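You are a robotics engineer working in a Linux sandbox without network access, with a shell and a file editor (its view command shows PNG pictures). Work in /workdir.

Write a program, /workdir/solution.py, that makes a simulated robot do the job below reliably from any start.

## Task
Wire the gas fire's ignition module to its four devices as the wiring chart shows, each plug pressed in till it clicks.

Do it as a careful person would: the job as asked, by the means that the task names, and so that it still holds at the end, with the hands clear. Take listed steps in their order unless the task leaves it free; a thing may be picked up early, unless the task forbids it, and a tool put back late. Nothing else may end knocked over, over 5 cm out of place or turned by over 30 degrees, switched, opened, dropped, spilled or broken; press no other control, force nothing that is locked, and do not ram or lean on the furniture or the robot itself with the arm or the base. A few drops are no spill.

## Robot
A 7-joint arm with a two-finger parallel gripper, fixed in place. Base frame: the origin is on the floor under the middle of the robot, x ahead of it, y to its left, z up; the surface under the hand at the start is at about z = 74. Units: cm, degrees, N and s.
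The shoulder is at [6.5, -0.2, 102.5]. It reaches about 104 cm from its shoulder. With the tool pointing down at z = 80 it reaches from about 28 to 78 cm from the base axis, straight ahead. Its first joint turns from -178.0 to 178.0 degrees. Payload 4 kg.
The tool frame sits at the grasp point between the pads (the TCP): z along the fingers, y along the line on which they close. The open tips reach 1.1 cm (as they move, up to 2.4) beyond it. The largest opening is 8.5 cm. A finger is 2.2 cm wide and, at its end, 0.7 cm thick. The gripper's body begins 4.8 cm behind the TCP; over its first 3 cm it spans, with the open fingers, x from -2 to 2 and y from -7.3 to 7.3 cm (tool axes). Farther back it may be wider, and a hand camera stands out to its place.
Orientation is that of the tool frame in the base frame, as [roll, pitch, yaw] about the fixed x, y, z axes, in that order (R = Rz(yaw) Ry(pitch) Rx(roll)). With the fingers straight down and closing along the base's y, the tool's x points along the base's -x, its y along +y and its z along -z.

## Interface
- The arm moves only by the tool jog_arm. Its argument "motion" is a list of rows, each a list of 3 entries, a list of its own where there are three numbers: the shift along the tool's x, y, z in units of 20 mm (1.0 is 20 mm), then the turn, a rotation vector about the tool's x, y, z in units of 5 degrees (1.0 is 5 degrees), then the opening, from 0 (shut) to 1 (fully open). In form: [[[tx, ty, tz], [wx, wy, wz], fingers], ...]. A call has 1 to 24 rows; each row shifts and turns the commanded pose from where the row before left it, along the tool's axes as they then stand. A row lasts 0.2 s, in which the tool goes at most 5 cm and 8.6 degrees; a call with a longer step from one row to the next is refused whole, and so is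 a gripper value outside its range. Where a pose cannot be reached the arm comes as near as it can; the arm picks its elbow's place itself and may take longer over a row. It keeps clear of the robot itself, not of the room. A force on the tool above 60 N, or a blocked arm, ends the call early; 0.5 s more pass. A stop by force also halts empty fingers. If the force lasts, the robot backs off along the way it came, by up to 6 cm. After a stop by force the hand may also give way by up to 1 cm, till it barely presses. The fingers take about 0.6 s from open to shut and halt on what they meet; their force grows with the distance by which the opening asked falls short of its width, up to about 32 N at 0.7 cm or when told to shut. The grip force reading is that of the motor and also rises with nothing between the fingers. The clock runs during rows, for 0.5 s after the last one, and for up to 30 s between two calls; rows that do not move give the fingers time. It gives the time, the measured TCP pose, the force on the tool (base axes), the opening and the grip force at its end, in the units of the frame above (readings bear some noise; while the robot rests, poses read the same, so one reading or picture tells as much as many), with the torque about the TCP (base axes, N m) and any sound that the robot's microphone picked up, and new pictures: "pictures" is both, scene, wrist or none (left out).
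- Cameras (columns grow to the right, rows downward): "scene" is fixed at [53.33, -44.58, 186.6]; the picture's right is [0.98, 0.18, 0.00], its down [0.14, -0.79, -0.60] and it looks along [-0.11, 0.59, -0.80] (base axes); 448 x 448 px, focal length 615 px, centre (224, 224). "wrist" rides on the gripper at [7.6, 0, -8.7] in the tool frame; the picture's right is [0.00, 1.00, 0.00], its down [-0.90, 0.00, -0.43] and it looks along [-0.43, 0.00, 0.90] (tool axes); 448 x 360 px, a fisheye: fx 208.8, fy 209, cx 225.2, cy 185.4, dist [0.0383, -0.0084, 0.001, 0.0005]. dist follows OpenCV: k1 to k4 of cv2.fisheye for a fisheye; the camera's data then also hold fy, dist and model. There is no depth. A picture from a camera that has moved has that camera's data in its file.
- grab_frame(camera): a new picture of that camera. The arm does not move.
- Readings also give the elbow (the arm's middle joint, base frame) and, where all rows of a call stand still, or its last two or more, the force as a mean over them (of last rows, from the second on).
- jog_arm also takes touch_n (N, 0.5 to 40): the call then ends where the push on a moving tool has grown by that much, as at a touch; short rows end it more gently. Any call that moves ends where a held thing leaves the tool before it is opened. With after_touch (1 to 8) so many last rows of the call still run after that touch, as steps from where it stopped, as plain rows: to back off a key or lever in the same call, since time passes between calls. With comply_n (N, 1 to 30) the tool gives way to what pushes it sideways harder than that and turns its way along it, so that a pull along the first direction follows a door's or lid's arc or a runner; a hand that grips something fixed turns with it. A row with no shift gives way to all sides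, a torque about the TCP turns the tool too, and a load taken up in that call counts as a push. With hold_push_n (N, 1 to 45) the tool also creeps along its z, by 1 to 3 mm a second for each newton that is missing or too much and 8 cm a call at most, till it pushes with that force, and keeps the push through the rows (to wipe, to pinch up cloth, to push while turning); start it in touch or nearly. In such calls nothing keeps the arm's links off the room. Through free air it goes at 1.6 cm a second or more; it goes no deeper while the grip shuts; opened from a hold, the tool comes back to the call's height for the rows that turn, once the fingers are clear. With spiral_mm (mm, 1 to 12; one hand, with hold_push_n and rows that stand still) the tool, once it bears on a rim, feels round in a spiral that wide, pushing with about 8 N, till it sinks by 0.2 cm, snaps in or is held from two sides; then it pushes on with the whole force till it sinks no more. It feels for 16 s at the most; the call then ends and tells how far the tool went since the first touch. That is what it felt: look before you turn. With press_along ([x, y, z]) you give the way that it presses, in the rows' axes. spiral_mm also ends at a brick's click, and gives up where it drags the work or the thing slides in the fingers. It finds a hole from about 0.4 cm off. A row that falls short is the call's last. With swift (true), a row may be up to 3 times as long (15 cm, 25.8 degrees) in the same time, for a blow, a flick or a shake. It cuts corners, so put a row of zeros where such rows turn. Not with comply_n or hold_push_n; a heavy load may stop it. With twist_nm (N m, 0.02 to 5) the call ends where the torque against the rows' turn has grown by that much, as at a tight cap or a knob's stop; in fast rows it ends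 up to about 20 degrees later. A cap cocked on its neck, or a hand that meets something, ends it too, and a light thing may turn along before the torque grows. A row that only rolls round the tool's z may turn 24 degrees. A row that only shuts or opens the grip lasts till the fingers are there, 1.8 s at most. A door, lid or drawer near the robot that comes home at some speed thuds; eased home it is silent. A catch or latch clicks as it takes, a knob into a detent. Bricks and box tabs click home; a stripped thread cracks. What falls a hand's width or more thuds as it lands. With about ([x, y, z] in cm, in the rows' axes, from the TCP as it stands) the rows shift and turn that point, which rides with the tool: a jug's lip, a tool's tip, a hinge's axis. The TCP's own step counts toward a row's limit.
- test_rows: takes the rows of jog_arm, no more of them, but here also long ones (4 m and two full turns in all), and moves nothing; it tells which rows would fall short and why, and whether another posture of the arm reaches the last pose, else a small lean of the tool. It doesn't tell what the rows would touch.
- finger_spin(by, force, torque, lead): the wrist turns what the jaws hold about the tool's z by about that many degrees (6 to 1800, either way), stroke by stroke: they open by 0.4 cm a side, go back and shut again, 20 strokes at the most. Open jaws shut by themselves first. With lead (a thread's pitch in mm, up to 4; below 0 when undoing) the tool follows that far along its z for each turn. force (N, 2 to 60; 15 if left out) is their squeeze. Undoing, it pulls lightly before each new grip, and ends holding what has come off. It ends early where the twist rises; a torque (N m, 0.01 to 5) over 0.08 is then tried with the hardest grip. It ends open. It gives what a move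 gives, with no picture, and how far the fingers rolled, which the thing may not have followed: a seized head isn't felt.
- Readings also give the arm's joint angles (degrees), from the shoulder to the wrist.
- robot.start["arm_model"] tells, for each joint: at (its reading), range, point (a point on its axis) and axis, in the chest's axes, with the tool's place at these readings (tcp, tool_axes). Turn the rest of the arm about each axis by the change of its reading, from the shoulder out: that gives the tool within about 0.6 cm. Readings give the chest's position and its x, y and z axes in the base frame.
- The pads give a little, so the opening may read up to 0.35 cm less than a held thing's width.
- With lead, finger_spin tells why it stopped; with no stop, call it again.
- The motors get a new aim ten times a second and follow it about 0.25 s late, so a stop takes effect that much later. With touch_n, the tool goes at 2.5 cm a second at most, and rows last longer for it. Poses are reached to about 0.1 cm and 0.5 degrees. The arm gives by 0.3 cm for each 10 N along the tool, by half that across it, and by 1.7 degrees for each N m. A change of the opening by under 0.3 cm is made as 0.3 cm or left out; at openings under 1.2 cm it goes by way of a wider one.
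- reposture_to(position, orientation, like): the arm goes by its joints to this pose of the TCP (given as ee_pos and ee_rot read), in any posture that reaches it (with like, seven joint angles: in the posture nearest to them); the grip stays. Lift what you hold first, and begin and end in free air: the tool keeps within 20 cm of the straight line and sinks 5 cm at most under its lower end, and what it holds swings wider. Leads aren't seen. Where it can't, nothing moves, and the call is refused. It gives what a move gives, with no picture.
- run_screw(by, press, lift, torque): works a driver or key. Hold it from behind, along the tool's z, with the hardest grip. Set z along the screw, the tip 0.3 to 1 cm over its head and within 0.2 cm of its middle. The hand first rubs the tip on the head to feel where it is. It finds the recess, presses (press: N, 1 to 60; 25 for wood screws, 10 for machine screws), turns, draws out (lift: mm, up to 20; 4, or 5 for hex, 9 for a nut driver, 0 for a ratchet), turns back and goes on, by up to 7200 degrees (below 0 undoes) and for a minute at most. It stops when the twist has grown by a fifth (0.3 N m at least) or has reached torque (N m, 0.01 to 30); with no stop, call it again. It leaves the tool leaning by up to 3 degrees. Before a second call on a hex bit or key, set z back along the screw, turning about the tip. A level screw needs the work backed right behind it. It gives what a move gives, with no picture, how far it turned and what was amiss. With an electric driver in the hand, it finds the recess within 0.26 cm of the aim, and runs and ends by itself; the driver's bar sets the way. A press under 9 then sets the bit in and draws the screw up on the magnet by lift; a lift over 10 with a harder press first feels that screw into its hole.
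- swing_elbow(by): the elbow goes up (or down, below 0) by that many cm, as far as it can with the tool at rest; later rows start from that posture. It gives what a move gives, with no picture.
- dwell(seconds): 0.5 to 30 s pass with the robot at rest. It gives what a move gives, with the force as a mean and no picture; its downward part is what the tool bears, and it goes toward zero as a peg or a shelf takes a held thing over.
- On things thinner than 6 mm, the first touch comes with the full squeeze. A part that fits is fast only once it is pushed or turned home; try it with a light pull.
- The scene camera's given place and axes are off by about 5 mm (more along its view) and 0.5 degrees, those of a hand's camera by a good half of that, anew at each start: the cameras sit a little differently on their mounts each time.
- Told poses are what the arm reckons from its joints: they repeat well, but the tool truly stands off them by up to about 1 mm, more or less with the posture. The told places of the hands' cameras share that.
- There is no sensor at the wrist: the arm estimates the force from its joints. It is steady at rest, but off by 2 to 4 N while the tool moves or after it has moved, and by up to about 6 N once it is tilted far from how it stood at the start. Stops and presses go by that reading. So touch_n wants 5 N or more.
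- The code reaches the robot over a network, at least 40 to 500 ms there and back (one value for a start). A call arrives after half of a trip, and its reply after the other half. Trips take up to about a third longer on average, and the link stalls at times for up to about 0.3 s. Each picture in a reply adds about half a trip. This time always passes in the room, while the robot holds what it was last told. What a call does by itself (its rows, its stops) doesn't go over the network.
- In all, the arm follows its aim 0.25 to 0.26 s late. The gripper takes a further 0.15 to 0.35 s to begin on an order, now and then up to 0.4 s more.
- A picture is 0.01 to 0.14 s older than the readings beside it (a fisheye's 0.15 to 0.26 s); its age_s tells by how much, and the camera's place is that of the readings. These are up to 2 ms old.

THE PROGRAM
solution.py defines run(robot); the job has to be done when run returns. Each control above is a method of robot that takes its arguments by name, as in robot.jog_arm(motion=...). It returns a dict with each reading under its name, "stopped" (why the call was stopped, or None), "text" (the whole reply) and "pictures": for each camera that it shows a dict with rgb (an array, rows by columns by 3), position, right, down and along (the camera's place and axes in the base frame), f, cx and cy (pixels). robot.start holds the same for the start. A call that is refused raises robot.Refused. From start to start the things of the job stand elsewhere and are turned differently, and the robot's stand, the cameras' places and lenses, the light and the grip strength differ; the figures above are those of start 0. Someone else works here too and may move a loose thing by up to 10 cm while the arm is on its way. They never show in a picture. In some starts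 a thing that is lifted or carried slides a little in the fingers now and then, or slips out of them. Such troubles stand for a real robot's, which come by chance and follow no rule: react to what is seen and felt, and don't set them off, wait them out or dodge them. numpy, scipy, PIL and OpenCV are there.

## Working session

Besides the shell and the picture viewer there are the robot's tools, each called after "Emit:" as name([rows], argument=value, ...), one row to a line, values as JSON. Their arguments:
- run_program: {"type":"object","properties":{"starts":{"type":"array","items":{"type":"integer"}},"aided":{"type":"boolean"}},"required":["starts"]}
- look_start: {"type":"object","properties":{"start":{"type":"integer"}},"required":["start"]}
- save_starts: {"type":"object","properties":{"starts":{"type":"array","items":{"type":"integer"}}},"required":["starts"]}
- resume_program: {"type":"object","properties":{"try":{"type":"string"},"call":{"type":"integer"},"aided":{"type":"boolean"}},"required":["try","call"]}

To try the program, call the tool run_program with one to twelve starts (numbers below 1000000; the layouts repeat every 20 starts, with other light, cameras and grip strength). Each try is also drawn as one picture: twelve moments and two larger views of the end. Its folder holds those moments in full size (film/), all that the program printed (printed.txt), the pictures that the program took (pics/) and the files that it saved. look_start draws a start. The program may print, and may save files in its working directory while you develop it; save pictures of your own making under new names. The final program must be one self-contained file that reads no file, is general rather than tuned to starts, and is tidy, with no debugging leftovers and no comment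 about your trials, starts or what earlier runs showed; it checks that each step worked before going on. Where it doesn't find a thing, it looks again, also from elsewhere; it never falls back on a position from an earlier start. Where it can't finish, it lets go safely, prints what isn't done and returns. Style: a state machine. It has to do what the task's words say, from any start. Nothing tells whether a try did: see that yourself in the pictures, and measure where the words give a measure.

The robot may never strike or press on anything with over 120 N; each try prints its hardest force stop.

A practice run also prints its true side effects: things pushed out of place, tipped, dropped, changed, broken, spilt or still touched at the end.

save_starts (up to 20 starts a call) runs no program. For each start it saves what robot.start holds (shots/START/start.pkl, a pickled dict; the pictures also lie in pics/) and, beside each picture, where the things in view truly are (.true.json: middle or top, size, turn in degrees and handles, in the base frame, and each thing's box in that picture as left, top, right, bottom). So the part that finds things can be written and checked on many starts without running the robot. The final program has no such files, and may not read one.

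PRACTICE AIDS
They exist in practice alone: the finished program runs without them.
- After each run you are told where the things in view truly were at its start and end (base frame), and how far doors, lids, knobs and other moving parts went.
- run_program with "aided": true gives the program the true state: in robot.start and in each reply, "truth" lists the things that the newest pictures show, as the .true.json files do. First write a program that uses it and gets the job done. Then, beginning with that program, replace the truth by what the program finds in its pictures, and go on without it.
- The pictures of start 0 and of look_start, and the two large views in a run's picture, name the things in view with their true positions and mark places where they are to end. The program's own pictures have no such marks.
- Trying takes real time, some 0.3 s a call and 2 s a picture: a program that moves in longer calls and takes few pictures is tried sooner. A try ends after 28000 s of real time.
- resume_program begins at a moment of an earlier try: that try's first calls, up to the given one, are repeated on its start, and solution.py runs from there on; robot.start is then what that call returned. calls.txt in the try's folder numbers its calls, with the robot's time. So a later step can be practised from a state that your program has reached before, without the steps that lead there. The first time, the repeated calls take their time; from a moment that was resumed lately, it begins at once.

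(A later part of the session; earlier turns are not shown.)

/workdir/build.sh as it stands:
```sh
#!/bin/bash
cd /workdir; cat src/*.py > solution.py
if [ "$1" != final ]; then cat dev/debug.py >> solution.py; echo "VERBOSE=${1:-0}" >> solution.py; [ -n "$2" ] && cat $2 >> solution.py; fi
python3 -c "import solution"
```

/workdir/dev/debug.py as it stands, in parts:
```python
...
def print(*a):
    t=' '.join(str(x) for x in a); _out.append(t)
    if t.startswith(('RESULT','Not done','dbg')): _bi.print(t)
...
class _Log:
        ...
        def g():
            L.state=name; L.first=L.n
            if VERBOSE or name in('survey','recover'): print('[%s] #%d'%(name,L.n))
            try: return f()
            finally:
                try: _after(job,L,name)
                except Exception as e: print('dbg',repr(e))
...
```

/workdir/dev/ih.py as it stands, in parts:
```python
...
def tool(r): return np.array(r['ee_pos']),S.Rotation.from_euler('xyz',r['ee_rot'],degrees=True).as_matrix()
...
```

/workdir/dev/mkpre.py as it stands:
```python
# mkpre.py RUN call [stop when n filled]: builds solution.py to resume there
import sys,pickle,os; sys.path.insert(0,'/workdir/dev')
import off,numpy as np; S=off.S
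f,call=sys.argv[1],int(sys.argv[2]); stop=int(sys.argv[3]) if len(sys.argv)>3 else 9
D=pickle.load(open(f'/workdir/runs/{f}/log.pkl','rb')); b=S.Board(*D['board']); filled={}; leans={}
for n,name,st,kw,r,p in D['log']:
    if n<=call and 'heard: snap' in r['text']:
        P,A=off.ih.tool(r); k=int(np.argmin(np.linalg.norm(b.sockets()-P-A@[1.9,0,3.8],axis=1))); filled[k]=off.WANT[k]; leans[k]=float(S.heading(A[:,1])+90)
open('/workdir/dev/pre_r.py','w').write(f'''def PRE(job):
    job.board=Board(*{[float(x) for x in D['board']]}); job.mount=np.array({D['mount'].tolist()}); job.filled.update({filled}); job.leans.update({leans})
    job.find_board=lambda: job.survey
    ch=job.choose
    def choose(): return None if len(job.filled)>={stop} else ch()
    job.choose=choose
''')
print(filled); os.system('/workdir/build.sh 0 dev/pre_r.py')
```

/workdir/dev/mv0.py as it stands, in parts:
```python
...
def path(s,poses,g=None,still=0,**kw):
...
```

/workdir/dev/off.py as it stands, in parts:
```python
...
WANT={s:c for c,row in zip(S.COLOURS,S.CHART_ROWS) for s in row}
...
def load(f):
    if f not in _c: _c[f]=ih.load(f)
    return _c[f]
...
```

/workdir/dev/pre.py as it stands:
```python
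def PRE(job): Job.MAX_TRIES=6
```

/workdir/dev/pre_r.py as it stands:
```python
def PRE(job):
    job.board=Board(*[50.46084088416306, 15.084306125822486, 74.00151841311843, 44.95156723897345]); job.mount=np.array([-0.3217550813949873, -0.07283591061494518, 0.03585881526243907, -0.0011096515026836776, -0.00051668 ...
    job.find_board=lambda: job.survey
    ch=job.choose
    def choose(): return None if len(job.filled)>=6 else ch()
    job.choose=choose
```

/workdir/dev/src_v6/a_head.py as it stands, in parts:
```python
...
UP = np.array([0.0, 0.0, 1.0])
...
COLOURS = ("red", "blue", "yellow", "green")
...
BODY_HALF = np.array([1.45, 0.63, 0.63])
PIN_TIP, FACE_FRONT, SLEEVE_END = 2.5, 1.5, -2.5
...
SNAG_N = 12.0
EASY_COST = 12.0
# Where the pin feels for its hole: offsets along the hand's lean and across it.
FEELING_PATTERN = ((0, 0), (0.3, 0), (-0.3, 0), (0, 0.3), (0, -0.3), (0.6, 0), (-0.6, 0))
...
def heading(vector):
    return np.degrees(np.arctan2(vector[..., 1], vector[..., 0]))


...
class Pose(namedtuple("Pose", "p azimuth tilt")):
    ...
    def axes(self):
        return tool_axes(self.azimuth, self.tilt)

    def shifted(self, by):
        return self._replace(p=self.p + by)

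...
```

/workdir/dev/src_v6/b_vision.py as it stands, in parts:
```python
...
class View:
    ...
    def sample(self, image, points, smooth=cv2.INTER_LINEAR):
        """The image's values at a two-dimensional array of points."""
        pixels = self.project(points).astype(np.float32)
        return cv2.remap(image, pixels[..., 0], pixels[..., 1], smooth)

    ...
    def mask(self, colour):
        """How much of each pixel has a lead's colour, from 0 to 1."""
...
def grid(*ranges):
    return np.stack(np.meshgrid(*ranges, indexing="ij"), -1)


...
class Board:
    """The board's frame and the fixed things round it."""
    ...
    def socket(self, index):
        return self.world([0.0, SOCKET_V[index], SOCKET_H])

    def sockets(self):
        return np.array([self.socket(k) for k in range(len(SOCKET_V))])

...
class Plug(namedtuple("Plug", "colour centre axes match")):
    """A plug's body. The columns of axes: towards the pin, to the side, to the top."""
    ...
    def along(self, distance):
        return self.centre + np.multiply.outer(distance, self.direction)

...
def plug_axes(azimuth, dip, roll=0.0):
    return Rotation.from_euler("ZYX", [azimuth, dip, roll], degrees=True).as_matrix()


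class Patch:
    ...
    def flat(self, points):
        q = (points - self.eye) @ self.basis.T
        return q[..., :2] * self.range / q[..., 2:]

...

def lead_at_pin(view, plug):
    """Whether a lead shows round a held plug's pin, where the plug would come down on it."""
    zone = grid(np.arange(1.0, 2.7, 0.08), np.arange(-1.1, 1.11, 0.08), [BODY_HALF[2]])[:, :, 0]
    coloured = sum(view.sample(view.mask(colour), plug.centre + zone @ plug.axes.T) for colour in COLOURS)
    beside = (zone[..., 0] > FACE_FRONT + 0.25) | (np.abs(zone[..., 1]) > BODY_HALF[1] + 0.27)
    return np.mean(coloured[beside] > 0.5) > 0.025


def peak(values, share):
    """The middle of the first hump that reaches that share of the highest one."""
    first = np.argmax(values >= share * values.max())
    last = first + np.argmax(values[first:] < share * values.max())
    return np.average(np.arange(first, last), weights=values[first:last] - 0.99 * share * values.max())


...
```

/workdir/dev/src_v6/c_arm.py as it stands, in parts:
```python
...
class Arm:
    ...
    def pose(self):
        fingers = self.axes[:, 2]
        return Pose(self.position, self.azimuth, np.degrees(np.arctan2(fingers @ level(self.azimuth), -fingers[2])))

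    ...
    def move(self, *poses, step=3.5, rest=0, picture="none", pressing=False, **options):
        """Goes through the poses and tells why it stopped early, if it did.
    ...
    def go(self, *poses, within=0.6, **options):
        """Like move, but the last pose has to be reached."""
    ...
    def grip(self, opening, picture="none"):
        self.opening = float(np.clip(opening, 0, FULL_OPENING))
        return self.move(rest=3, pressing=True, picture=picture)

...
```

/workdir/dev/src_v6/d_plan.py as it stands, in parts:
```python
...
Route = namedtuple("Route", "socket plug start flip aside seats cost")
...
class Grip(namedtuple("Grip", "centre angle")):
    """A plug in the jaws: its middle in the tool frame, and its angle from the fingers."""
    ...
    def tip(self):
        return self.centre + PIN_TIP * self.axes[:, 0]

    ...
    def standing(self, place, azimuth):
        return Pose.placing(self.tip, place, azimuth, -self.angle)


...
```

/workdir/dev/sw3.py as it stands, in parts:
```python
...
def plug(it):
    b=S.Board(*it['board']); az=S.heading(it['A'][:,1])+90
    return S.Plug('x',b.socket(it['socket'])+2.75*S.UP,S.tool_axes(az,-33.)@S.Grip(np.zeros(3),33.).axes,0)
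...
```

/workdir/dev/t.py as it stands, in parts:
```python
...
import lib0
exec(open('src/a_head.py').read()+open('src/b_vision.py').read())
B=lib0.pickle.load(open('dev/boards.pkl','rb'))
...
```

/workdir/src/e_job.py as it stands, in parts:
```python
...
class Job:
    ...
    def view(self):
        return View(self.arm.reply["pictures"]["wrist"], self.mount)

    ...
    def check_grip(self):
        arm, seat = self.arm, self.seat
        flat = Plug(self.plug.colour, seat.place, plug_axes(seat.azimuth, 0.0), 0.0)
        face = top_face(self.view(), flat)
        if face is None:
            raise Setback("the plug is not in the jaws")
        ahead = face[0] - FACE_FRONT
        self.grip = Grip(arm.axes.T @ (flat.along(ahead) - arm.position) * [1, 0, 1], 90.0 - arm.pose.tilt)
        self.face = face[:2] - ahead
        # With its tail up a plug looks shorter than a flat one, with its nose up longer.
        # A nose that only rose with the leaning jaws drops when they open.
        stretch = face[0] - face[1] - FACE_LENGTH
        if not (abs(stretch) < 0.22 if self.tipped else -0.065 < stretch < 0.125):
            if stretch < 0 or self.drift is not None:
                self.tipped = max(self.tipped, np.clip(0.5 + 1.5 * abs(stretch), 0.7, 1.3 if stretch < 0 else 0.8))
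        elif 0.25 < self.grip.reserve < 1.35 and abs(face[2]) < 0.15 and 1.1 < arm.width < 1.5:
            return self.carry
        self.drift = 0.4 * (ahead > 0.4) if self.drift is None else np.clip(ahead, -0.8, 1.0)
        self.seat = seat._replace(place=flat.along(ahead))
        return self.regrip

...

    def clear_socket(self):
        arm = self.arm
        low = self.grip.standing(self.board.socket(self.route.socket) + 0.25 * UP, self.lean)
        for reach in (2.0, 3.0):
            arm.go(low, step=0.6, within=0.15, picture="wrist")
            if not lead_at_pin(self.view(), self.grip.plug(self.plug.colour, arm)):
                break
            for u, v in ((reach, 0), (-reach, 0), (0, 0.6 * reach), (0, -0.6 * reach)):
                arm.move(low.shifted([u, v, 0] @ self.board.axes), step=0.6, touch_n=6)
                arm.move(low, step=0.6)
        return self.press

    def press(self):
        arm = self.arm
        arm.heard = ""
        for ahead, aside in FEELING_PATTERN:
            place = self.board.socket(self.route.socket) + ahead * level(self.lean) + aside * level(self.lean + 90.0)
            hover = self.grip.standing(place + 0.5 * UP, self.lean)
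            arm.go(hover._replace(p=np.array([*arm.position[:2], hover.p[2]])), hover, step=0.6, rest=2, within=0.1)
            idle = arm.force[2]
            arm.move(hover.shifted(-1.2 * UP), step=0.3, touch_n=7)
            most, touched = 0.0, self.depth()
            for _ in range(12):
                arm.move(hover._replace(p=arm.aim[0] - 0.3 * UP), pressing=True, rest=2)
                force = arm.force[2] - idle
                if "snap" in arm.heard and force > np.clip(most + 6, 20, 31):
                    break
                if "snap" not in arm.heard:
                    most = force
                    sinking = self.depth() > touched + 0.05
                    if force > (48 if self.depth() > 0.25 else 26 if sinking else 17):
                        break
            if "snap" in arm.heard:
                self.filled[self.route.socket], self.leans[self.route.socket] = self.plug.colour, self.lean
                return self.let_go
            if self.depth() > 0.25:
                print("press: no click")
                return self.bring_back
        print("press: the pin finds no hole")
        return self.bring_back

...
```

View /workdir/v/a.png

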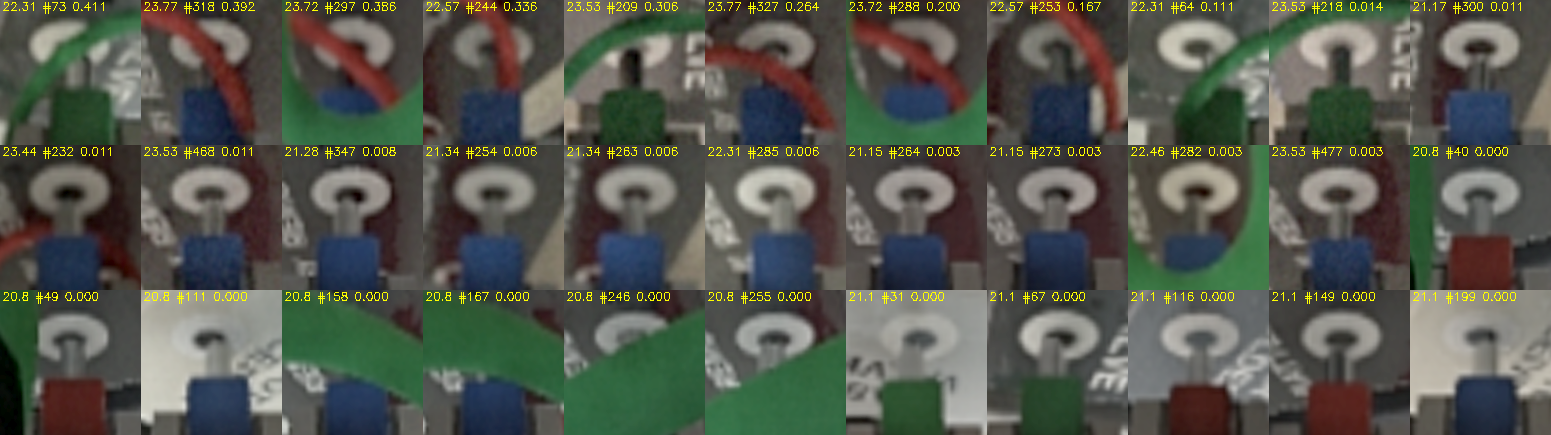

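```bash
cd /workdir && cat > dev/st.py <<'EOF'
import re,glob,numpy as np
R=[]
for f in sorted(glob.glob('/workdir/runs/02[1-3]_*/dbg.txt')):
    for m in re.finditer(r'check_grip #(\d+): w (\S+) reserve (\S+) face \[(.*?)\] true off \[(.*?)\] tilt (\d+)',open(f).read()):
        face=np.array(m[4].split(),float); R.append((f.split('/')[-2],int(m[1]),float(m[2]),float(m[3]),face[0]-face[1]-2.84,int(m[6])))
A=np.array([r[2:] for r in R]); flat=(abs(A[:,3]-90)<=1)&(A[:,0]>1.1)&(A[:,0]<1.5)&(abs(A[:,2])<.3)
print(len(A),flat.sum()); c=np.polyfit(A[flat,1],A[flat,2],1); print(c,np.std(A[flat,2]-np.polyval(c,A[flat,1])))
res=A[:,2]-np.polyval(c,A[:,1]); print('flat resid pct',np.percentile(res[flat],[0,1,5,50,95,99,100]).round(3))
for r,e in sorted(zip(R,res),key=lambda x:x[0][5]):
    if abs(r[5]-90)>1 or abs(e)>.08: print(r[:4],'%.2f'%r[4],'tilt',r[5],'res %.2f'%e)
EOF
python3 dev/st.py
```

```text
420 336
[ 0.02824479 -0.0127363 ] 0.04092844106927719
flat resid pct [-0.078 -0.07  -0.052 -0.003  0.056  0.167  0.256]
('022_start27', 175, 1.31, -0.43) -0.57 tilt 63 res -0.55
('023_start53', 600, 1.31, -0.98) -0.41 tilt 67 res -0.37
('023_start72', 158, 1.32, 1.22) -0.36 tilt 73 res -0.38
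('022_start32', 161, 1.27, 1.12) -0.25 tilt 76 res -0.27
('021_start17', 441, 1.28, 0.29) -0.23 tilt 77 res -0.23
('021_start18', 296, 1.27, -0.06) 0.53 tilt 80 res 0.54
('023_start68', 256, 1.28, 0.7) -0.16 tilt 80 res -0.17
('021_start25', 124, 1.28, 1.03) -0.11 tilt 81 res -0.13
('022_start27', 148, 1.31, 1.08) -0.07 tilt 81 res -0.09
('023_start45', 124, 1.27, 1.19) -0.13 tilt 81 res -0.15
('023_start53', 451, 1.28, 2.2) -0.18 tilt 81 res -0.23
('021_start18', 117, 1.33, 1.01) -0.08 tilt 82 res -0.10
('021_start18', 191, 1.33, 0.58) -0.10 tilt 82 res -0.10
('021_start28', 328, 1.27, 0.79) -0.12 tilt 82 res -0.13
('022_start20', 173, 1.29, 1.17) -0.13 tilt 82 res -0.15
('022_start23', 25, 1.28, 0.94) -0.16 tilt 82 res -0.17
('022_start30', 189, 1.31, 1.21) -0.10 tilt 82 res -0.12
('022_start58', 112, 1.31, 1.05) -0.14 tilt 82 res -0.16
('023_start56', 163, 1.28, 0.73) -0.07 tilt 82 res -0.08
('021_start16', 162, 1.32, 1.13) -0.09 tilt 84 res -0.11
('022_start32', 232, 1.37, 2.1) -0.07 tilt 84 res -0.12
('023_start53', 431, 1.31, 1.17) -0.08 tilt 84 res -0.10
('021_start13', 260, 1.32, 1.03) -0.07 tilt 85 res -0.09
('021_start4', 143, 1.31, 0.99) -0.10 tilt 85 res -0.12
('022_start32', 229, 1.32, 2.13) 0.01 tilt 85 res -0.04
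('022_start32', 235, 1.37, 2.05) -0.06 tilt 85 res -0.11
('022_start32', 238, 1.37, 2.14) -0.05 tilt 85 res -0.10
('023_start41', 112, 1.32, 0.54) -0.03 tilt 85 res -0.03
('023_start54', 368, 1.31, 1.72) 0.02 tilt 85 res -0.02
('022_start32', 258, 1.32, 0.77) -0.04 tilt 86 res -0.05
('023_start44', 144, 1.32, 0.83) -0.06 tilt 86 res -0.07
('023_start54', 371, 1.31, 0.67) 0.00 tilt 86 res -0.01
('021_start18', 157, 1.27, 1.06) -0.06 tilt 87 res -0.08
('021_start34', 24, 1.33, 1.35) -0.05 tilt 87 res -0.08
('022_start23', 187, 1.32, 1.09) -0.04 tilt 87 res -0.06
('022_start30', 108, 1.31, 0.78) -0.01 tilt 87 res -0.02
('022_start57', 330, 1.31, 0.74) -0.03 tilt 87 res -0.04
('022_start58', 158, 1.31, 0.99) -0.04 tilt 87 res -0.06
('023_start54', 25, 1.31, 1.26) -0.07 tilt 87 res -0.09
('023_start55', 273, 1.32, 1.2) -0.01 tilt 87 res -0.03
('022_start57', 327, 1.31, -0.17) -0.02 tilt 88 res -0.00
('023_start45', 135, 1.27, 0.9) 0.01 tilt 88 res -0.00
('023_start59', 76, 1.32, -0.44) -0.05 tilt 88 res -0.02
('023_start55', 155, 1.32, 0.37) 0.20 tilt 89 res 0.20
('021_start16', 196, 1.32, 0.32) 0.10 tilt 90 res 0.10
('021_start17', 127, 1.32, 0.59) 0.26 tilt 90 res 0.26
('021_start17', 244, 1.32, 0.51) 0.14 tilt 90 res 0.14
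('021_start34', 192, 1.37, -0.03) -0.35 tilt 90 res -0.34
('021_start34', 336, 1.29, 1.14) 0.12 tilt 90 res 0.10
('022_start22', 61, 1.27, -0.35) 0.16 tilt 90 res 0.18
('022_start30', 39, 0.59, 2.55) -0.05 tilt 90 res -0.11
('022_start32', 182, 0.89, 0.32) 0.43 tilt 90 res 0.43
('022_start32', 196, 0.67, 0.6) 0.28 tilt 90 res 0.28
('022_start32', 207, 0.91, 0.77) -0.66 tilt 90 res -0.67
('023_start66', 117, 1.31, 0.39) 0.23 tilt 90 res 0.23
('022_start30', 145, 1.28, 0.58) 0.11 tilt 91 res 0.11
('023_start72', 195, 1.35, 2.02) 0.08 tilt 92 res 0.04
('023_start53', 287, 1.31, 1.08) 0.18 tilt 93 res 0.16
('023_start53', 290, 1.31, 1.08) 0.16 tilt 93 res 0.14
('023_start77', 66, 0.5, 2.86) 0.05 tilt 93 res -0.02
('021_start13', 117, 1.32, 1.07) 0.18 tilt 94 res 0.16
('021_start13', 129, 1.28, 0.88) 0.15 tilt 94 res 0.14
('022_start32', 226, 1.37, 2.14) 0.20 tilt 94 res 0.15
('023_start53', 189, 1.31, -0.01) 0.10 tilt 94 res 0.11
('021_start15', 56, 1.32, 0.74) 0.07 tilt 95 res 0.06
('021_start18', 333, 1.33, -0.03) 0.04 tilt 95 res 0.05
('023_start53', 302, 1.28, 0.82) 0.18 tilt 96 res 0.17
('023_start53', 203, 1.31, 0.85) 0.13 tilt 97 res 0.12
('023_start53', 192, 1.31, 0.02) 0.15 tilt 100 res 0.16
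('023_start77', 40, 0.86, 2.78) 0.47 tilt 108 res 0.40
('021_start28', 60, 1.32, 0.81) 0.37 tilt 109 res 0.36
('022_start57', 64, 1.27, 0.23) 0.27 tilt 110 res 0.28
('021_start17', 25, 1.28, 0.5) 0.38 tilt 112 res 0.38
('023_start68', 166, 1.28, 0.5) 0.44 tilt 112 res 0.44
('021_start28', 212, 1.25, 0.35) 0.46 tilt 113 res 0.46
('022_start57', 25, 1.31, 0.58) 0.38 tilt 113 res 0.38
('021_start15', 25, 1.32, 0.69) 0.41 tilt 117 res 0.40
```

```bash
cd /workdir && cut -c1-260 runs/023_start53/dbg.txt | sed -n 1,200p | grep -v "repo\|^\[survey" | head -130
```

```text
  board [39.8  11.51 74.  ] 44.97 [-0.15 -0.13  0.64] [-0.28 -0.19  0.31]
    t=37 filled [] loops {} h []
  SOCKET 6 try 1 g [ 15.2  -24.93   0.63] az-159 dip0 m0.82 | err [0.07 0.   0.03] ang 1 tilt 90 cost 4.1
    pick tilt 0 open 3.0 cost 1.0 az -159; seat [ 13. -28.] az -120 straight -229 cost 2.5 
    check_grip #24: w 1.31 reserve 1.05 face [ 1.5  -1.31  0.  ] true off [ 0.1  -0.01  0.07] tilt 90 
    carry [([11.0, -28.0, 9.0], -130), ([6.0, -18.0, 9.0], -170), ([0.0, -14.0, 5.0], -170)] room/slack/drag [ 1.44 21.36  0.  ] maxF 3
    aim #29: w 1.28 reserve 1.20 face [ 1.5  -1.54  0.06] true off [-0.02 -0.02  0.2 ] tilt 12 lean -170
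press: no click
    press: -0.50/-1 0.08/-1s 0.08/5 0.08/12 0.10/18 0.09/4 -0.17/-1 -0.53/-1 0.11/-0s 0.10/6 0.10/12 0.13/18 0.14/4 -0.28/-2 -0.48/-2 0.15/-1s 0.15/5 0.15/12 0.20/17 0.19/1 -0.37/-1 -0.48/-1 0.17/-1s 0.17/5 0.17/11 0.22/18 0.24/1 -0.32/-2 -0.51/-2 0.24/-2s 0.2
      #77 jog_ t=168 p=[68.19  3.14 78.11] F=[ 1.1 -1.1  4.2] w=1.28 J=[ 51  83  62  65  -6  60 -98] stopped in row 3: the force on the tool changed by as much as was asked; the commanded pose now lies on the row's line, as far along as the tool got
set_down: the plug landed on something
[recover] #77
      #78 jog_ t=169 p=[68.2   3.12 78.1 ] F=[ 0.4 -0.9  3.4] w=1.28 J=[ 51  82  62  65  -7  59 -98] stopped in row 2: the force on the tool changed by as much as was asked; the commanded pose now lies on the row's line, as far along as the tool got
    t=188 filled [] loops {} h []
  SOCKET 6 try 2 g [ 11.45 -29.74   0.86] az-144 dip-0 m0.94 | err [ 0.02  0.06 -0.04] ang 1 tilt 90 cost 3.6
    pick tilt 0 open 3.0 cost 0.3 az -144; seat [ 10. -34.] az -135 straight -228 cost 3.0 
    check_grip #96: w 1.84 reserve 1.14 face [ 1.5  -1.34 -0.04] true off [-0.13  0.04  0.27] tilt 90 
    check_grip #99: w 1.84 reserve 0.91 face [ 1.5  -1.33 -0.04] true off [-0.12  0.02  0.27] tilt 90 
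    check_grip #102: w 1.84 reserve 0.97 face [ 1.5  -1.35 -0.09] true off [-0.16  0.02  0.27] tilt 90 
    check_grip #105: w 1.84 reserve 0.94 face [ 1.5  -1.33 -0.08] true off [-0.18 -0.03  0.27] tilt 90 
    check_grip #108: w 1.84 reserve 0.93 face [ 1.5  -1.33 -0.03] true off [-0.09 -0.02  0.27] tilt 90 
regrip: the plug will not sit well in the jaws
[recover] #108
    t=263 filled [] loops {} h []
  SOCKET 6 try 3 g [  9.96 -34.05   0.84] az-135 dip-0 m0.95 | err [ 0.01  0.05 -0.06] ang 1 tilt 90 cost 5.7
    pick tilt 0 open 3.0 cost 0.6 az -135; seat [ 13. -36.] az -105 straight -228 cost 4.4 
    check_grip #128: w 1.79 reserve 1.13 face [ 1.5  -1.36 -0.07] true off [-0.06 -0.02  0.27] tilt 90 
    check_grip #131: w 1.79 reserve 0.98 face [ 1.5  -1.37 -0.05] true off [-0.16 -0.03  0.27] tilt 90 
    check_grip #134: w 1.84 reserve 0.99 face [ 1.5  -1.34 -0.01] true off [-0.12 -0.02  0.27] tilt 90 
    check_grip #137: w 1.84 reserve 0.86 face [ 1.5  -1.33 -0.09] true off [-0.16 -0.01  0.27] tilt 90 
    check_grip #140: w 1.79 reserve 0.99 face [ 1.5  -1.37 -0.08] true off [-0.1  -0.06  0.27] tilt 90 
regrip: the plug will not sit well in the jaws
[recover] #140
    t=336 filled [] loops {} h []
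  SOCKET 6 try 4 g [ 12.87 -36.14   0.91] az-108 dip-0 m0.89 | err [-0.05  0.03  0.01] ang 0 tilt 90 cost 6.5
    pick tilt 0 open 3.0 cost 0.0 az -108; seat [ 11.5 -20. ] az -135 straight -227 cost 5.7 
    check_grip #158: w 0.16 reserve -0.07 face None true off [ 1.8  -0.7  -1.89] tilt 113 
check_grip: the plug is not in the jaws
[recover] #158
    t=393 filled [] loops {} h []
      #169 jog_ t=420 p=[68.8   7.36 76.37] F=[ 0.   1.6 -0.7] w=3.04 J=[ 14  60  18  62 -18  60 -51] stopped in row 7: the force on the tool changed by as much as was asked; the commanded pose now lies on the row's line, as far along as the tool got
  FETCH 6 [ 17.52 -23.39   2.6 ] tilt 0.0 to [array([ 17.52, -23.39,  13.  ]), array([ 17.73, -15.  ,  13.  ]), array([ 14.8 , -15.  ,   4.45])] cost 3.4 w 3.04
    g [ 10.81 -19.23   0.68] az-68 dip-1 m0.59 | err [0.04 0.04 0.08] ang 179 tilt 90
    t=453 filled [] loops {} h []
  SOCKET 5 try 1 g [ 10.76 -19.2    0.63] az-67 dip0 m0.60 | err [-0.01  0.02  0.03] ang 179 tilt 90 cost 8.5
    pick tilt -12 open 3.0 cost 3.6 az -67; seat [ 22. -10.] az -60 straight 120 cost 4.5 
    check_grip #189: w 1.31 reserve -0.01 face [ 1.5  -1.44 -0.02] true off [-0.11  0.02  0.47] tilt 94 
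    check_grip #192: w 1.31 reserve 0.02 face [ 1.5  -1.49 -0.01] true off [-0.1   0.02  0.37] tilt 100 
    FLATTEN 0.73 2.42/-0 3.18/-0 3.16/-0 3.13/5 3.08/8 2.96/12 2.92/16 2.81/20 2.22/15 2.24/1 2.26/1
    check_grip #203: w 1.31 reserve 0.85 face [ 1.5  -1.47 -0.01] true off [-0.02  0.02  0.27] tilt 97 
    carry [([19.0, -9.0, 4.0], -31), ([7.0, -6.0, 6.0], 85), ([0.0, -6.0, 5.0], 85)] room/slack/drag [ 1.24 18.49  0.  ] maxF 2
    aim #208: w 1.31 reserve 0.87 face [ 1.5  -1.47  0.05] true off [-0.02 -0.01  0.28] tilt 7 lean 85
    SWEPT 208 226
    press: -0.51/-1 0.11/-0s 0.11/7 0.10/14 0.10/21 0.11/7 -0.20/0 -0.53/-0 0.10/0s 0.11/7 0.10/14 0.11/21 0.09/8 -0.23/1 -0.45/-0 0.15/-1s 0.36/3 0.46/7 0.58/11 0.76/15 0.93/17! 0.99/22
    g [  8.75 -20.05   1.43] az-49 dip33 m0.91 | err [-0.04 -0.09  0.03] ang 115 tilt 58
    t=604 filled [5] loops {'g': '10/-3..8'} h [('g', 0.1, 3)]
  SOCKET 1 try 1 r [19.85 -2.76  0.63] az-13 dip-0 m0.96 | err [ 0.   -0.02  0.03] ang 180 tilt 90 cost 4.4
    pick tilt 0 open 3.0 cost 0.0 az -13; seat [22. 14.] az -75 straight 123 cost 1.7 ASIDE red flip -180
    g [  8.74 -20.01   1.48] az-50 dip33 m0.90 | err [-0.07 -0.07  0.08] ang 115 tilt 58
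    t=658 filled [5] loops {'g': '7/-2..8'} h [('g', 0.1, 3)]
  SOCKET 1 try 2 r [22.24 13.98  0.96] az114 dip-4 m0.92 | err [ 0.05 -0.08 -0.03] ang 1 tilt 93 cost 1.4
    pick tilt 0 open 3.0 cost 0.2 az 114; seat [22. 14.] az 105 straight 123 cost 0.4 
    check_grip #287: w 1.31 reserve 1.08 face [ 1.5  -1.52  0.01] true off [-0.15  0.05  0.37] tilt 93 
    check_grip #290: w 1.31 reserve 1.08 face [ 1.5  -1.5   0.01] true off [-0.18  0.01  0.27] tilt 93 
    FLATTEN 0.75 2.41/-3 3.12/-4 3.14/-4 3.04/-1 2.93/3 2.91/7 2.89/12 2.85/17 2.64/19 2.22/16 2.25/-1 2.27/-2
    check_grip #302: w 1.28 reserve 0.82 face [ 1.5  -1.52  0.02] true off [-0.13 -0.03  0.27] tilt 96 
    carry [([18.0, 16.0, 4.0], 104), ([7.0, 13.0, 9.0], 101), ([-0.0, 14.0, 5.0], 101)] room/slack/drag [ 1.2  16.57  0.  ] maxF 3
    aim #308: w 1.28 reserve 0.83 face [ 1.5  -1.57  0.02] true off [-0.15  0.01  0.23] tilt 7 lean 101
    press: -0.51/-1 0.17/-1s 0.18/8 0.17/16 0.14/-1 -0.51/-1 0.16/-0s 0.17/7 0.16/15 0.17/23 0.18/7 -0.23/-0 -0.47/0 0.43/5 0.60/10 0.70/15 1.00/15! 1.09/21
    r [ 16.07 -11.29   0.7 ] az-64 dip-2 m0.95 | err [-0.05  0.07  0.11] ang 19 tilt 90
    g [  8.77 -20.     1.46] az-49 dip33 m0.89 | err [-0.06 -0.04  0.06] ang 115 tilt 58
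    t=789 filled [1, 5] loops {'r': '9/-0..15', 'g': '10/-4..8'} h [('r', 0.1, 3), ('g', 0.1, 3)]
  SOCKET 2 try 1 r [ 16.06 -11.31   0.63] az-64 dip0 m0.94 | err [-0.04  0.06  0.03] ang 19 tilt 90 cost 1.7
    pick tilt 0 open 3.0 cost 0.0 az -64; seat [14.5 -4. ] az -90 straight -90 cost 0.9 
    check_grip #347: w 1.31 reserve 1.14 face [ 1.5  -1.34 -0.03] true off [ 0.02 -0.    0.07] tilt 89 
    carry [([13.0, -5.0, 4.0], -90), ([6.0, 2.0, 6.0], -91), ([-0.0, 6.0, 5.0], -91)] room/slack/drag [ 1.53 34.82  0.  ] maxF 4
    aim #353: w 1.28 reserve 1.17 face [ 1.5  -1.44 -0.02] true off [ 0.   -0.04  0.05] tilt 3 lean -91
    press: -0.49/-3 0.31/-2s 0.31/5 0.45/10 0.54/14 0.83/14! 0.99/18 1.00/25
    g [  8.76 -20.02   1.45] az-50 dip33 m0.90 | err [-0.06 -0.07  0.05] ang 115 tilt 58
    t=875 filled [1, 2, 5] loops {'r': '9/-1..11', 'g': '10/-3..8'} h [('r', 0.1, 1), ('g', 0.1, 3)]
  SOCKET 0 try 1 b [14.94 13.01  0.63] az17 dip-0 m0.93 | err [-0.02  0.07  0.03] ang 180 tilt 90 cost 3.7
    pick tilt 0 open 3.0 cost 0.0 az 17; seat [20.5 14. ] az -75 straight 132 cost 1.2 ASIDE blue flip -180
    g [  8.74 -19.99   1.47] az-49 dip32 m0.88 | err [-0.08 -0.06  0.07] ang 116 tilt 58
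    t=924 filled [1, 2, 5] loops {'r': '9/-1..10', 'g': '10/-4..8'} h [('r', 0.1, 1), ('g', 0.1, 3)]
  SOCKET 0 try 2 b [20.41 13.99  0.63] az144 dip0 m0.93 | err [0.06 0.03 0.03] ang 0 tilt 90 cost 1.5
    pick tilt 0 open 3.0 cost 0.3 az 144; seat [20.5 14. ] az 105 straight 131 cost 0.5 
    check_grip #398: w 1.31 reserve 0.47 face [ 1.5  -1.34  0.01] true off [0.01 0.03 0.07] tilt 90 
    carry [([17.0, 16.0, 4.0], 107), ([6.0, 18.0, 6.0], 117), ([-0.0, 22.0, 5.0], 117)] room/slack/drag [ 0.85 17.45  0.  ] maxF 3
    aim #403: w 1.31 reserve 0.36 face [ 1.5  -1.3   0.07] true off [0.09 0.03 0.07] tilt 0 lean 117
    press: -0.47/-1 0.40/-4s 0.40/4 0.47/10 0.87/8! 0.86/15 0.87/23
    g [  8.74 -20.02   1.44] az-49 dip34 m0.89 | err [-0.07 -0.08  0.04] ang 114 tilt 58
    t=1012 filled [0, 1, 2, 5] loops {'r': '10/-1..10', 'b': '9/-0..16', 'g': '10/-3..8'} h [('r', 0.1, 1), ('g', 0.1, 3)]
  SOCKET 3 try 1 b [16.39  0.8   0.63] az-73 dip0 m0.89 | err [0.03 0.06 0.03] ang 12 tilt 90 cost 1.5
    pick tilt 0 open 3.0 cost 0.0 az -73; seat [17.5 10. ] az -75 straight -90 cost 0.9 
    check_grip #431: w 1.31 reserve 1.17 face [ 1.5  -1.26 -0.08] true off [-0.05 -0.04  0.17] tilt 84 
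    FLATTEN 0.70 2.45/-1 3.09/-0 3.10/-0 3.07/5 3.04/10 2.82/12 2.48/12 2.51/1 2.53/1
    check_grip #440: w 1.28 reserve 1.17 face [ 1.5  -1.36 -0.06] true off [ 0.05 -0.04  0.07] tilt 89 
    carry [([16.0, 7.0, 4.0], -80), ([6.0, 6.0, 6.0], -98), ([-0.0, 2.0, 5.0], -98)] room/slack/drag [ 1.56 37.37  0.  ] maxF 4
aim: the plug has slid in the jaws
    aim #445: w 1.28 reserve -0.03 face [ 1.18 -1.36 -0.07] true off [ 1.23 -0.04  0.  ] tilt 0 lean -98
    check_grip #451: w 1.28 reserve 2.20 face [ 1.5  -1.16 -0.02] true off [-0.04  0.01  0.27] tilt 81 
    FLATTEN 0.77 2.45/1 3.25/-0 3.23/-0 3.14/5 2.86/6 2.86/12 2.85/17 2.73/21 2.21/18 2.22/2 2.22/1
    check_grip #462: w 1.28 reserve 0.58 face [ 1.5  -1.33 -0.04] true off [0.11 0.02 0.07] tilt 90 
    carry [([15.0, 6.0, 4.0], -81), ([-0.0, 2.0, 6.0], -106), ([-0.0, 2.0, 5.0], -106)] room/slack/drag [ 0.97 32.57  0.  ] maxF 3
    aim #467: w 1.28 reserve 0.61 face [ 1.5  -1.07  0.01] true off [ 0.09 -0.01 -0.  ] tilt 0 lean -106
    SWEPT 467 485
    press: -0.49/-3 0.33/-6s 0.32/1 0.34/8 0.42/12 0.53/16 0.96/15! 0.96/23
    g [  8.77 -20.01   1.45] az-50 dip33 m0.91 | err [-0.05 -0.05  0.06] ang 115 tilt 58
    t=1185 filled [0, 1, 2, 3, 5] loops {'r': '10/-1..10', 'b': '11/-0..10', 'g': '6/-2..8'} h [('r', 0.1, 1), ('g', 0.1, 3)]
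  SOCKET 7 try 1 y [13.63 18.58  0.63] az3 dip-0 m0.93 | err [ 0.02 -0.01  0.03] ang 180 tilt 90 cost 6.5
    pick tilt 0 open 3.0 cost 1.0 az 3; seat [ 16. -28.] az 60 straight -116 cost 2.3 ASIDE yellow flip 180
    g [  8.74 -20.04   1.41] az-49 dip32 m0.89 | err [-0.05 -0.1   0.01] ang 116 tilt 58
    t=1251 filled [0, 1, 2, 3, 5] loops {'r': '10/-1..10', 'b': '11/-0..10', 'g': '8/-2..8'} h [('r', 0.1, 1), ('g', 0.1, 3)]
  SOCKET 7 try 2 y [ 16.   -27.9    0.63] az-120 dip0 m0.94 | err [-0.06  0.07  0.03] ang 0 tilt 90 cost 0.7
    pick tilt 0 open 3.0 cost 0.0 az -120; seat [ 16. -28.] az -120 straight -121 cost 0.1 
    check_grip #529: w 1.31 reserve 1.00 face [ 1.5  -1.33 -0.05] true off [ 0.02 -0.05  0.07] tilt 90 
    carry [([12.0, -30.0, 4.0], -120), ([2.0, -29.0, 6.0], -118), ([-0.0, -22.0, 5.0], -118)] room/slack/drag [ 1.38 28.47  0.  ] maxF 4
    aim #534: w 1.28 reserve 1.03 face [ 1.5  -1.43 -0.05] true off [ 0.04 -0.04  0.03] tilt 4 lean -118
    press: -0.51/-3 0.01/-2s 0.25/1 0.37/3 0.49/6 0.65/8 0.92/8! 0.97/13 0.99/18
    g [  8.72 -19.99   1.46] az-50 dip32 m0.85 | err [-0.1  -0.08  0.06] ang 116 tilt 58
    t=1339 filled [0, 1, 2, 3, 5, 7] loops {'r': '10/-0..10', 'b': '11/-0..9', 'y': '10/-0..14', 'g': '10/-3..8'} h [('r', 0.1, 1), ('g', 0.1, 3)]
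  SOCKET 4 try 1 y [14.65 -2.41  0.63] az79 dip-0 m0.89 | err [ 0.07 -0.05  0.03] ang 4 tilt 90 cost 7.2
    pick tilt 0 open 3.0 cost 0.0 az 79; seat [19. -8.] az 60 straight 90 cost 6.6 
    check_grip #565: w 1.28 reserve 1.14 face [ 1.5  -1.38 -0.03] true off [ 0.01 -0.01  0.07] tilt 90 
    carry [([17.0, -6.0, 4.0], 50), ([6.0, -6.0, 6.0], 8), ([0.0, -2.0, 5.0], 8)] room/slack/drag [ 1.21 31.88  0.  ] maxF 3
    aim #570: w 1.28 reserve 1.18 face [ 1.5  -1.37  0.01] true off [ 0.01  0.01 -0.02] tilt 1 lean 8
    press: -0.49/-2 0.31/-2s 0.32/3 0.34/9 0.43/14 0.52/19 0.93/16! 0.93/24 1.00/30
    g [  8.75 -20.     1.45] az-49 dip32 m0.90 | err [-0.07 -0.06  0.05] ang 116 tilt 58
    t=1422 filled [0, 1, 2, 3, 4, 5, 7] loops {'r': '9/-1..10', 'b': '11/-0..10', 'y': '10/-2..6', 'g': '8/-1..8'} h [('r', 0.1, 1), ('g', 0.1, 3)]
  SOCKET 6 try 6 g [  8.75 -19.98   1.48] az-49 dip33 m0.90 | err [-0.09 -0.05  0.08] ang 115 tilt 58 cost 5.4
```

```bash
cd /workdir && cp -r src dev/src_v7 && python3 - <<'EOF'
import re
p='src/b_vision.py'; s=open(p).read()
old=s[s.index('def lead_at_pin'):s.index('def peak')]
new='''def lead_at_pin(view, plug):
    """Whether a lead lies across a held plug's pin, where the plug would come down on it.

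    A lead that only passes close to the camera looks too thick for that."""
    zone = grid(np.arange(0.0, 4.2, 0.06), np.arange(-2.1, 2.11, 0.06), [BODY_HALF[2]])[:, :, 0]
    disc = cv2.getStructuringElement(cv2.MORPH_ELLIPSE, (11, 11))
    thin = sum(cv2.morphologyEx(view.sample(view.mask(colour), plug.centre + zone @ plug.axes.T),
                                cv2.MORPH_TOPHAT, disc) > 0.6 for colour in COLOURS)
    return thin[(np.abs(zone[..., 0] - 2.3) < 0.55) & (np.abs(zone[..., 1]) < 0.7)].mean() > 0.05


'''
open(p,'w').write(s.replace(old,new))
p='src/e_job.py'; s=open(p).read()
old=s[s.index('    def clear_socket'):s.index('    def press(self)')]
new='''    def clear_socket(self):
        arm = self.arm
        low = self.grip.standing(self.board.socket(self.route.socket) + 0.25 * UP, self.lean)
        # A lead that the plug has pushed along springs back under it when it rises; any other is swept aside.
        for strokes in ([8.0 * UP], 2.0 * SWEEP, 3.0 * SWEEP):
            arm.go(low, step=0.6, within=0.15, picture="wrist")
            if not lead_at_pin(self.view(), self.grip.plug(self.plug.colour, arm)):
                break
            for stroke in strokes:
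                arm.move(low.shifted(stroke @ self.board.axes), step=0.6, touch_n=6)
                arm.move(low, step=0.6, touch_n=SNAG_N)
        return self.press

'''
s=s.replace(old,new)
s=s.replace("-0.065 < stretch < 0.125","-0.095 < stretch < 0.125")
s=s.replace('''        flat = Plug(self.plug.colour, seat.place, plug_axes(seat.azimuth, 0.0), 0.0)
''','''        # A twisted lead may keep its plug on an edge; if new grips do not change that, it is taken so.
        on_edge = max(arm.width / 2 - 0.7, 0.0)
        widest = 1.5 if self.regrips < 3 else 2.0
        flat = Plug(self.plug.colour, seat.place + on_edge * UP, plug_axes(seat.azimuth, 0.0), 0.0)
''')
s=s.replace("1.1 < arm.width < 1.5:\n            return self.carry","1.1 < arm.width < widest:\n            return self.carry")
s=s.replace("self.seat = seat._replace(place=flat.along(ahead))","self.seat = seat._replace(place=seat.place + ahead * flat.direction)")
open(p,'w').write(s)
p='src/a_head.py'; s=open(p).read()
s=s.replace('''# Where the pin feels''','''# The strokes, in the board frame, with which a pin sweeps a lead off its socket.
SWEEP = np.array([[1.0, 0, 0], [-1.0, 0, 0], [0, 0.6, 0], [0, -0.6, 0]])
# Where the pin feels''')
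open(p,'w').write(s)
EOF
cat > dev/mkpre2.py <<'EOF'
# mkpre2.py RUN call: resume at the first clear_socket picture (call number), stop after the next survey
import sys,pickle,os; sys.path.insert(0,'/workdir/dev')
import off,numpy as np; S=off.S
f,call=sys.argv[1],int(sys.argv[2])
D=pickle.load(open(f'/workdir/runs/{f}/log.pkl','rb')); b=S.Board(*D['board']); filled={}; leans={}
for n,name,st,kw,r,p in D['log']:
    if 'ee_pos' not in r: continue
    P,A=off.ih.tool(r); k=int(np.argmin(np.linalg.norm(b.sockets()-P-A@[1.9,0,3.8],axis=1)))
    if n<=call and 'heard: snap' in r['text']: filled[k]=off.WANT[k]; leans[k]=float(S.heading(A[:,1])+90)
    if n==call: sock=k; tip=A.T@(b.socket(k)+.25*S.UP-P); tip[1]=0; print(st,k,tip)
open('/workdir/dev/pre_r.py','w').write(f'''def PRE(job):
    job.board=Board(*{[float(x) for x in D['board']]}); job.mount=np.array({D['mount'].tolist()}); job.filled.update({filled}); job.leans.update({leans})
    a=job.arm; a.opening=0.0; g=Grip(np.zeros(3),-a.pose.tilt); job.grip=g._replace(centre=np.array({tip.tolist()})-PIN_TIP*g.axes[:,0]); job.lean=a.pose.azimuth
    job.plug=job.grip.plug(job.wanted[{sock}],a); job.route=Route({sock},job.plug,None,0,False,[],0); job.scene=1
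    job.find_board=lambda: job.clear_socket
    job.choose=lambda: None
    job.bring_back=job.recover=lambda: None
''')
print(filled); os.system('/workdir/build.sh 0 dev/pre_r.py')
EOF
./build.sh 0 dev/pre.py && python3 dev/mkpre2.py 023_start77 318 && sed -n 315,322p runs/023_start77/calls.txt | cut -c1-200
```

```text
clear_socket 3 [0.99 0.   4.99]
{6: 'green', 5: 'green', 1: 'red', 2: 'red', 0: 'blue'}
315 748.9 s jog_arm
316 753.6 s jog_arm
317 754.9 s jog_arm
318 756.6 s jog_arm
319 758.2 s jog_arm
320 759.7 s jog_arm
321 761.1 s jog_arm
322 762.6 s jog_arm
```

Emit:
resume_program(try="023_start77", call=318, aided=true)

```text
start 77: the program ran to its end; ended at 800 s after 21 calls; force stops 0; side effects: none; picture: runs/024_start77/film.png
truly, at the start (base frame, cm): red lead middle [56.1, -3.4, 74.3]; red plug middle [47.2, 4.7, 74.6], turned -104.0 degrees; red plug middle [45.4, -6.2, 74.6], turned -104.0 degrees; blue lead middle [55.7, 7.2, 74.4]; blue plug middle [44.5, 10.1, 74.6], turned -72.0 degrees; blue plug middle [47.5, -0.8, 74.6], turned -79.0 degrees; yellow lead middle [59.3, 16.9, 74.4]; yellow plug middle [53.9, 27.2, 74.6], turned -125.0 degrees; yellow plug middle [47.8, 18.2, 74.6], turned -122.0 degrees; green lead middle [56.7, -27.2, 74.3]; green plug middle [46.4, -22.1, 74.6], turned -88.0 degrees; green plug middle [46.8, -33.1, 74.6], turned -88.0 degrees; wiring chart middle [77.9, -11.4, 87.3], turned -96.0 degrees
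truly, at the end (base frame, cm): red lead middle [31.7, 0.3, 81.2]; red plug middle [31.3, 8.5, 79.0], turned -161.0 degrees; red plug middle [31.3, 1.3, 79.0], turned 55.0 degrees; blue lead middle [35.7, 7.8, 80.4]; blue plug middle [31.3, 17.5, 79.0], turned -145.0 degrees; blue plug middle [31.3, -2.9, 79.0], turned -6.0 degrees; yellow lead middle [46.8, 12.0, 75.6]; yellow plug middle [52.6, 26.1, 74.6], turned 168.0 degrees; yellow plug middle [37.4, 15.9, 75.6], turned -172.0 degrees; green lead middle [33.2, -12.3, 85.4]; green plug middle [31.3, -11.3, 79.0], turned 66.0 degrees; green plug middle [31.3, -18.5, 79.0], turned -43.0 degrees
Not done: the yellow plug is not in the pilot burner socket.
Not done: the yellow plug is not in the module PILOT socket.
RESULT filled 6 tries [0, 0, 0, 0, 0, 0, 0, 0] real 120
```

```bash
cd /workdir && cat runs/024_start77/dbg.txt | cut -c1-250; ls runs/024_start77/pics; python3 - <<'EOF'
import glob,cv2,numpy as np
fs=sorted(glob.glob('/workdir/runs/024_start77/pics/*_wrist.png'))[:4]
cv2.imwrite('/workdir/v/a.png',np.hstack([cv2.resize(cv2.imread(f)[110:290,150:300],None,fx=2.6,fy=2.6,interpolation=cv2.INTER_CUBIC) for f in fs]))
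EOF
```

```text
    SWEPT 0 4
    press: -0.48/2 0.34/0s 0.35/7 0.45/13 0.68/16 0.93/17! 0.94/25
[survey] #14
    t=800 filled [0, 1, 2, 3, 5, 6] loops {'r': '10/-3..0', 'b': '9/-0..8', 'g': '14/-2..6'} h []
Not done: the yellow plug is not in the pilot burner socket.
Not done: the yellow plug is not in the module PILOT socket.
END red plug [-0.01 13.55  5.  ] 0
END red plug [-0.    6.35  5.  ] 0
END blue plug [-0.02 22.55  5.  ] 0
END blue plug [0.   2.15 5.  ] 0
END yellow plug [21.26 31.18  0.6 ] 90
END yellow plug [ 6.08 20.96  1.6 ] 63
END green plug [ 0.01 -6.25  5.  ] 0
END green plug [  0.02 -13.45   5.  ] 0
RESULT filled 6 tries [0, 0, 0, 0, 0, 0, 0, 0] real 120
368_wrist.json
368_wrist.png
369_wrist.json
369_wrist.png
372_wrist.json
372_wrist.png
385_wrist.json
385_wrist.png
386_wrist.json
386_wrist.png
387_wrist.json
387_wrist.png
389_wrist.json
389_wrist.png
390_wrist.json
390_wrist.png
```

View /workdir/v/a.png

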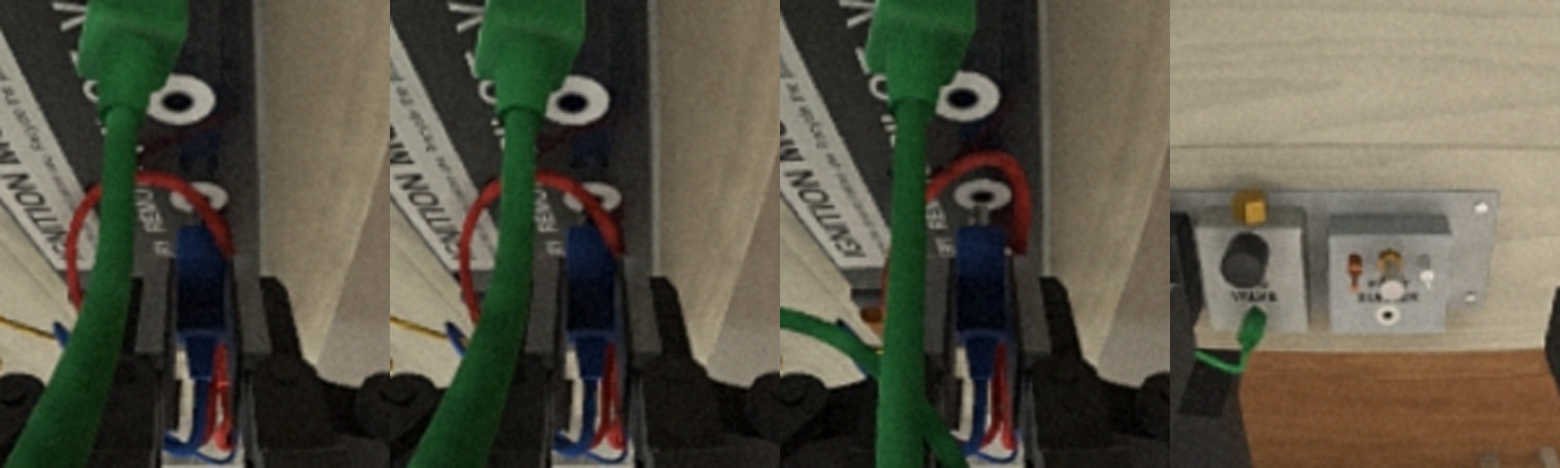

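```bash
cd /workdir && grep -n "^\[survey\|^\[recover" runs/023_start53/dbg.txt | head -5; ./build.sh 0 dev/pre.py; python3 dev/mkpre.py 023_start53 79 1; sed -n 76,82p runs/023_start53/calls.txt
```

```text
2:[survey] #7
13:[recover] #77
15:[survey] #79
25:[recover] #108
26:[survey] #110
{}
76 166.6 s jog_arm
77 168.0 s jog_arm
78 169.3 s jog_arm
79 171.0 s jog_arm
80 174.5 s jog_arm
81 179.2 s jog_arm
82 181.4 s jog_arm
```

Emit:
resume_program(try="023_start53", call=79, aided=true)

```text
start 53: the program ran to its end; ended at 294 s after 51 calls; force stops 0; side effects: none; picture: runs/025_start53/film.png
truly, at the start (base frame, cm): red lead middle [67.3, 24.6, 74.3]; red plug middle [55.8, 23.5, 74.6], turned -56.0 degrees; red plug middle [61.9, 14.4, 74.6], turned -56.0 degrees; blue lead middle [51.2, 37.5, 74.3]; blue plug middle [41.3, 31.5, 74.6], turned -30.0 degrees; blue plug middle [50.8, 26.0, 74.6], turned -30.0 degrees; yellow lead middle [38.9, 45.5, 74.3]; yellow plug middle [28.1, 41.6, 74.6], turned -42.0 degrees; yellow plug middle [36.3, 34.3, 74.6], turned -42.0 degrees; green lead middle [77.3, 11.5, 74.3]; green plug middle [68.1, 4.6, 74.6], turned -25.0 degrees; green plug middle [78.1, 0.0, 74.6], turned -25.0 degrees; wiring chart middle [69.0, 48.4, 87.3], turned -44.0 degrees
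truly, at the end (base frame, cm): red lead middle [67.3, 24.6, 74.3]; red plug middle [55.8, 23.5, 74.6], turned -56.0 degrees; red plug middle [61.9, 14.4, 74.6], turned -56.0 degrees; blue lead middle [51.2, 37.5, 74.3]; blue plug middle [41.3, 31.5, 74.6], turned -30.0 degrees; blue plug middle [50.8, 26.0, 74.6], turned -30.0 degrees; yellow lead middle [38.9, 45.5, 74.3]; yellow plug middle [28.1, 41.6, 74.6], turned -42.0 degrees; yellow plug middle [36.3, 34.3, 74.6], turned -42.0 degrees; green lead middle [58.4, 5.8, 77.4]; green plug middle [49.4, 2.0, 79.0], turned -75.0 degrees; green plug middle [75.4, 2.3, 74.6], turned 161.0 degrees
Not done: the green plug is not in the module VALVE socket.
Not done: the red plug is not in the battery holder socket.
Not done: the red plug is not in the module BATTERY socket.
Not done: the blue plug is not in the remote receiver socket.
Not done: the blue plug is not in the module REMOTE socket.
Not done: the yellow plug is not in the pilot burner socket.
Not done: the yellow plug is not in the module PILOT socket.
RESULT filled 1 tries [1, 0, 0, 0, 0, 0, 0, 0] real 153
```

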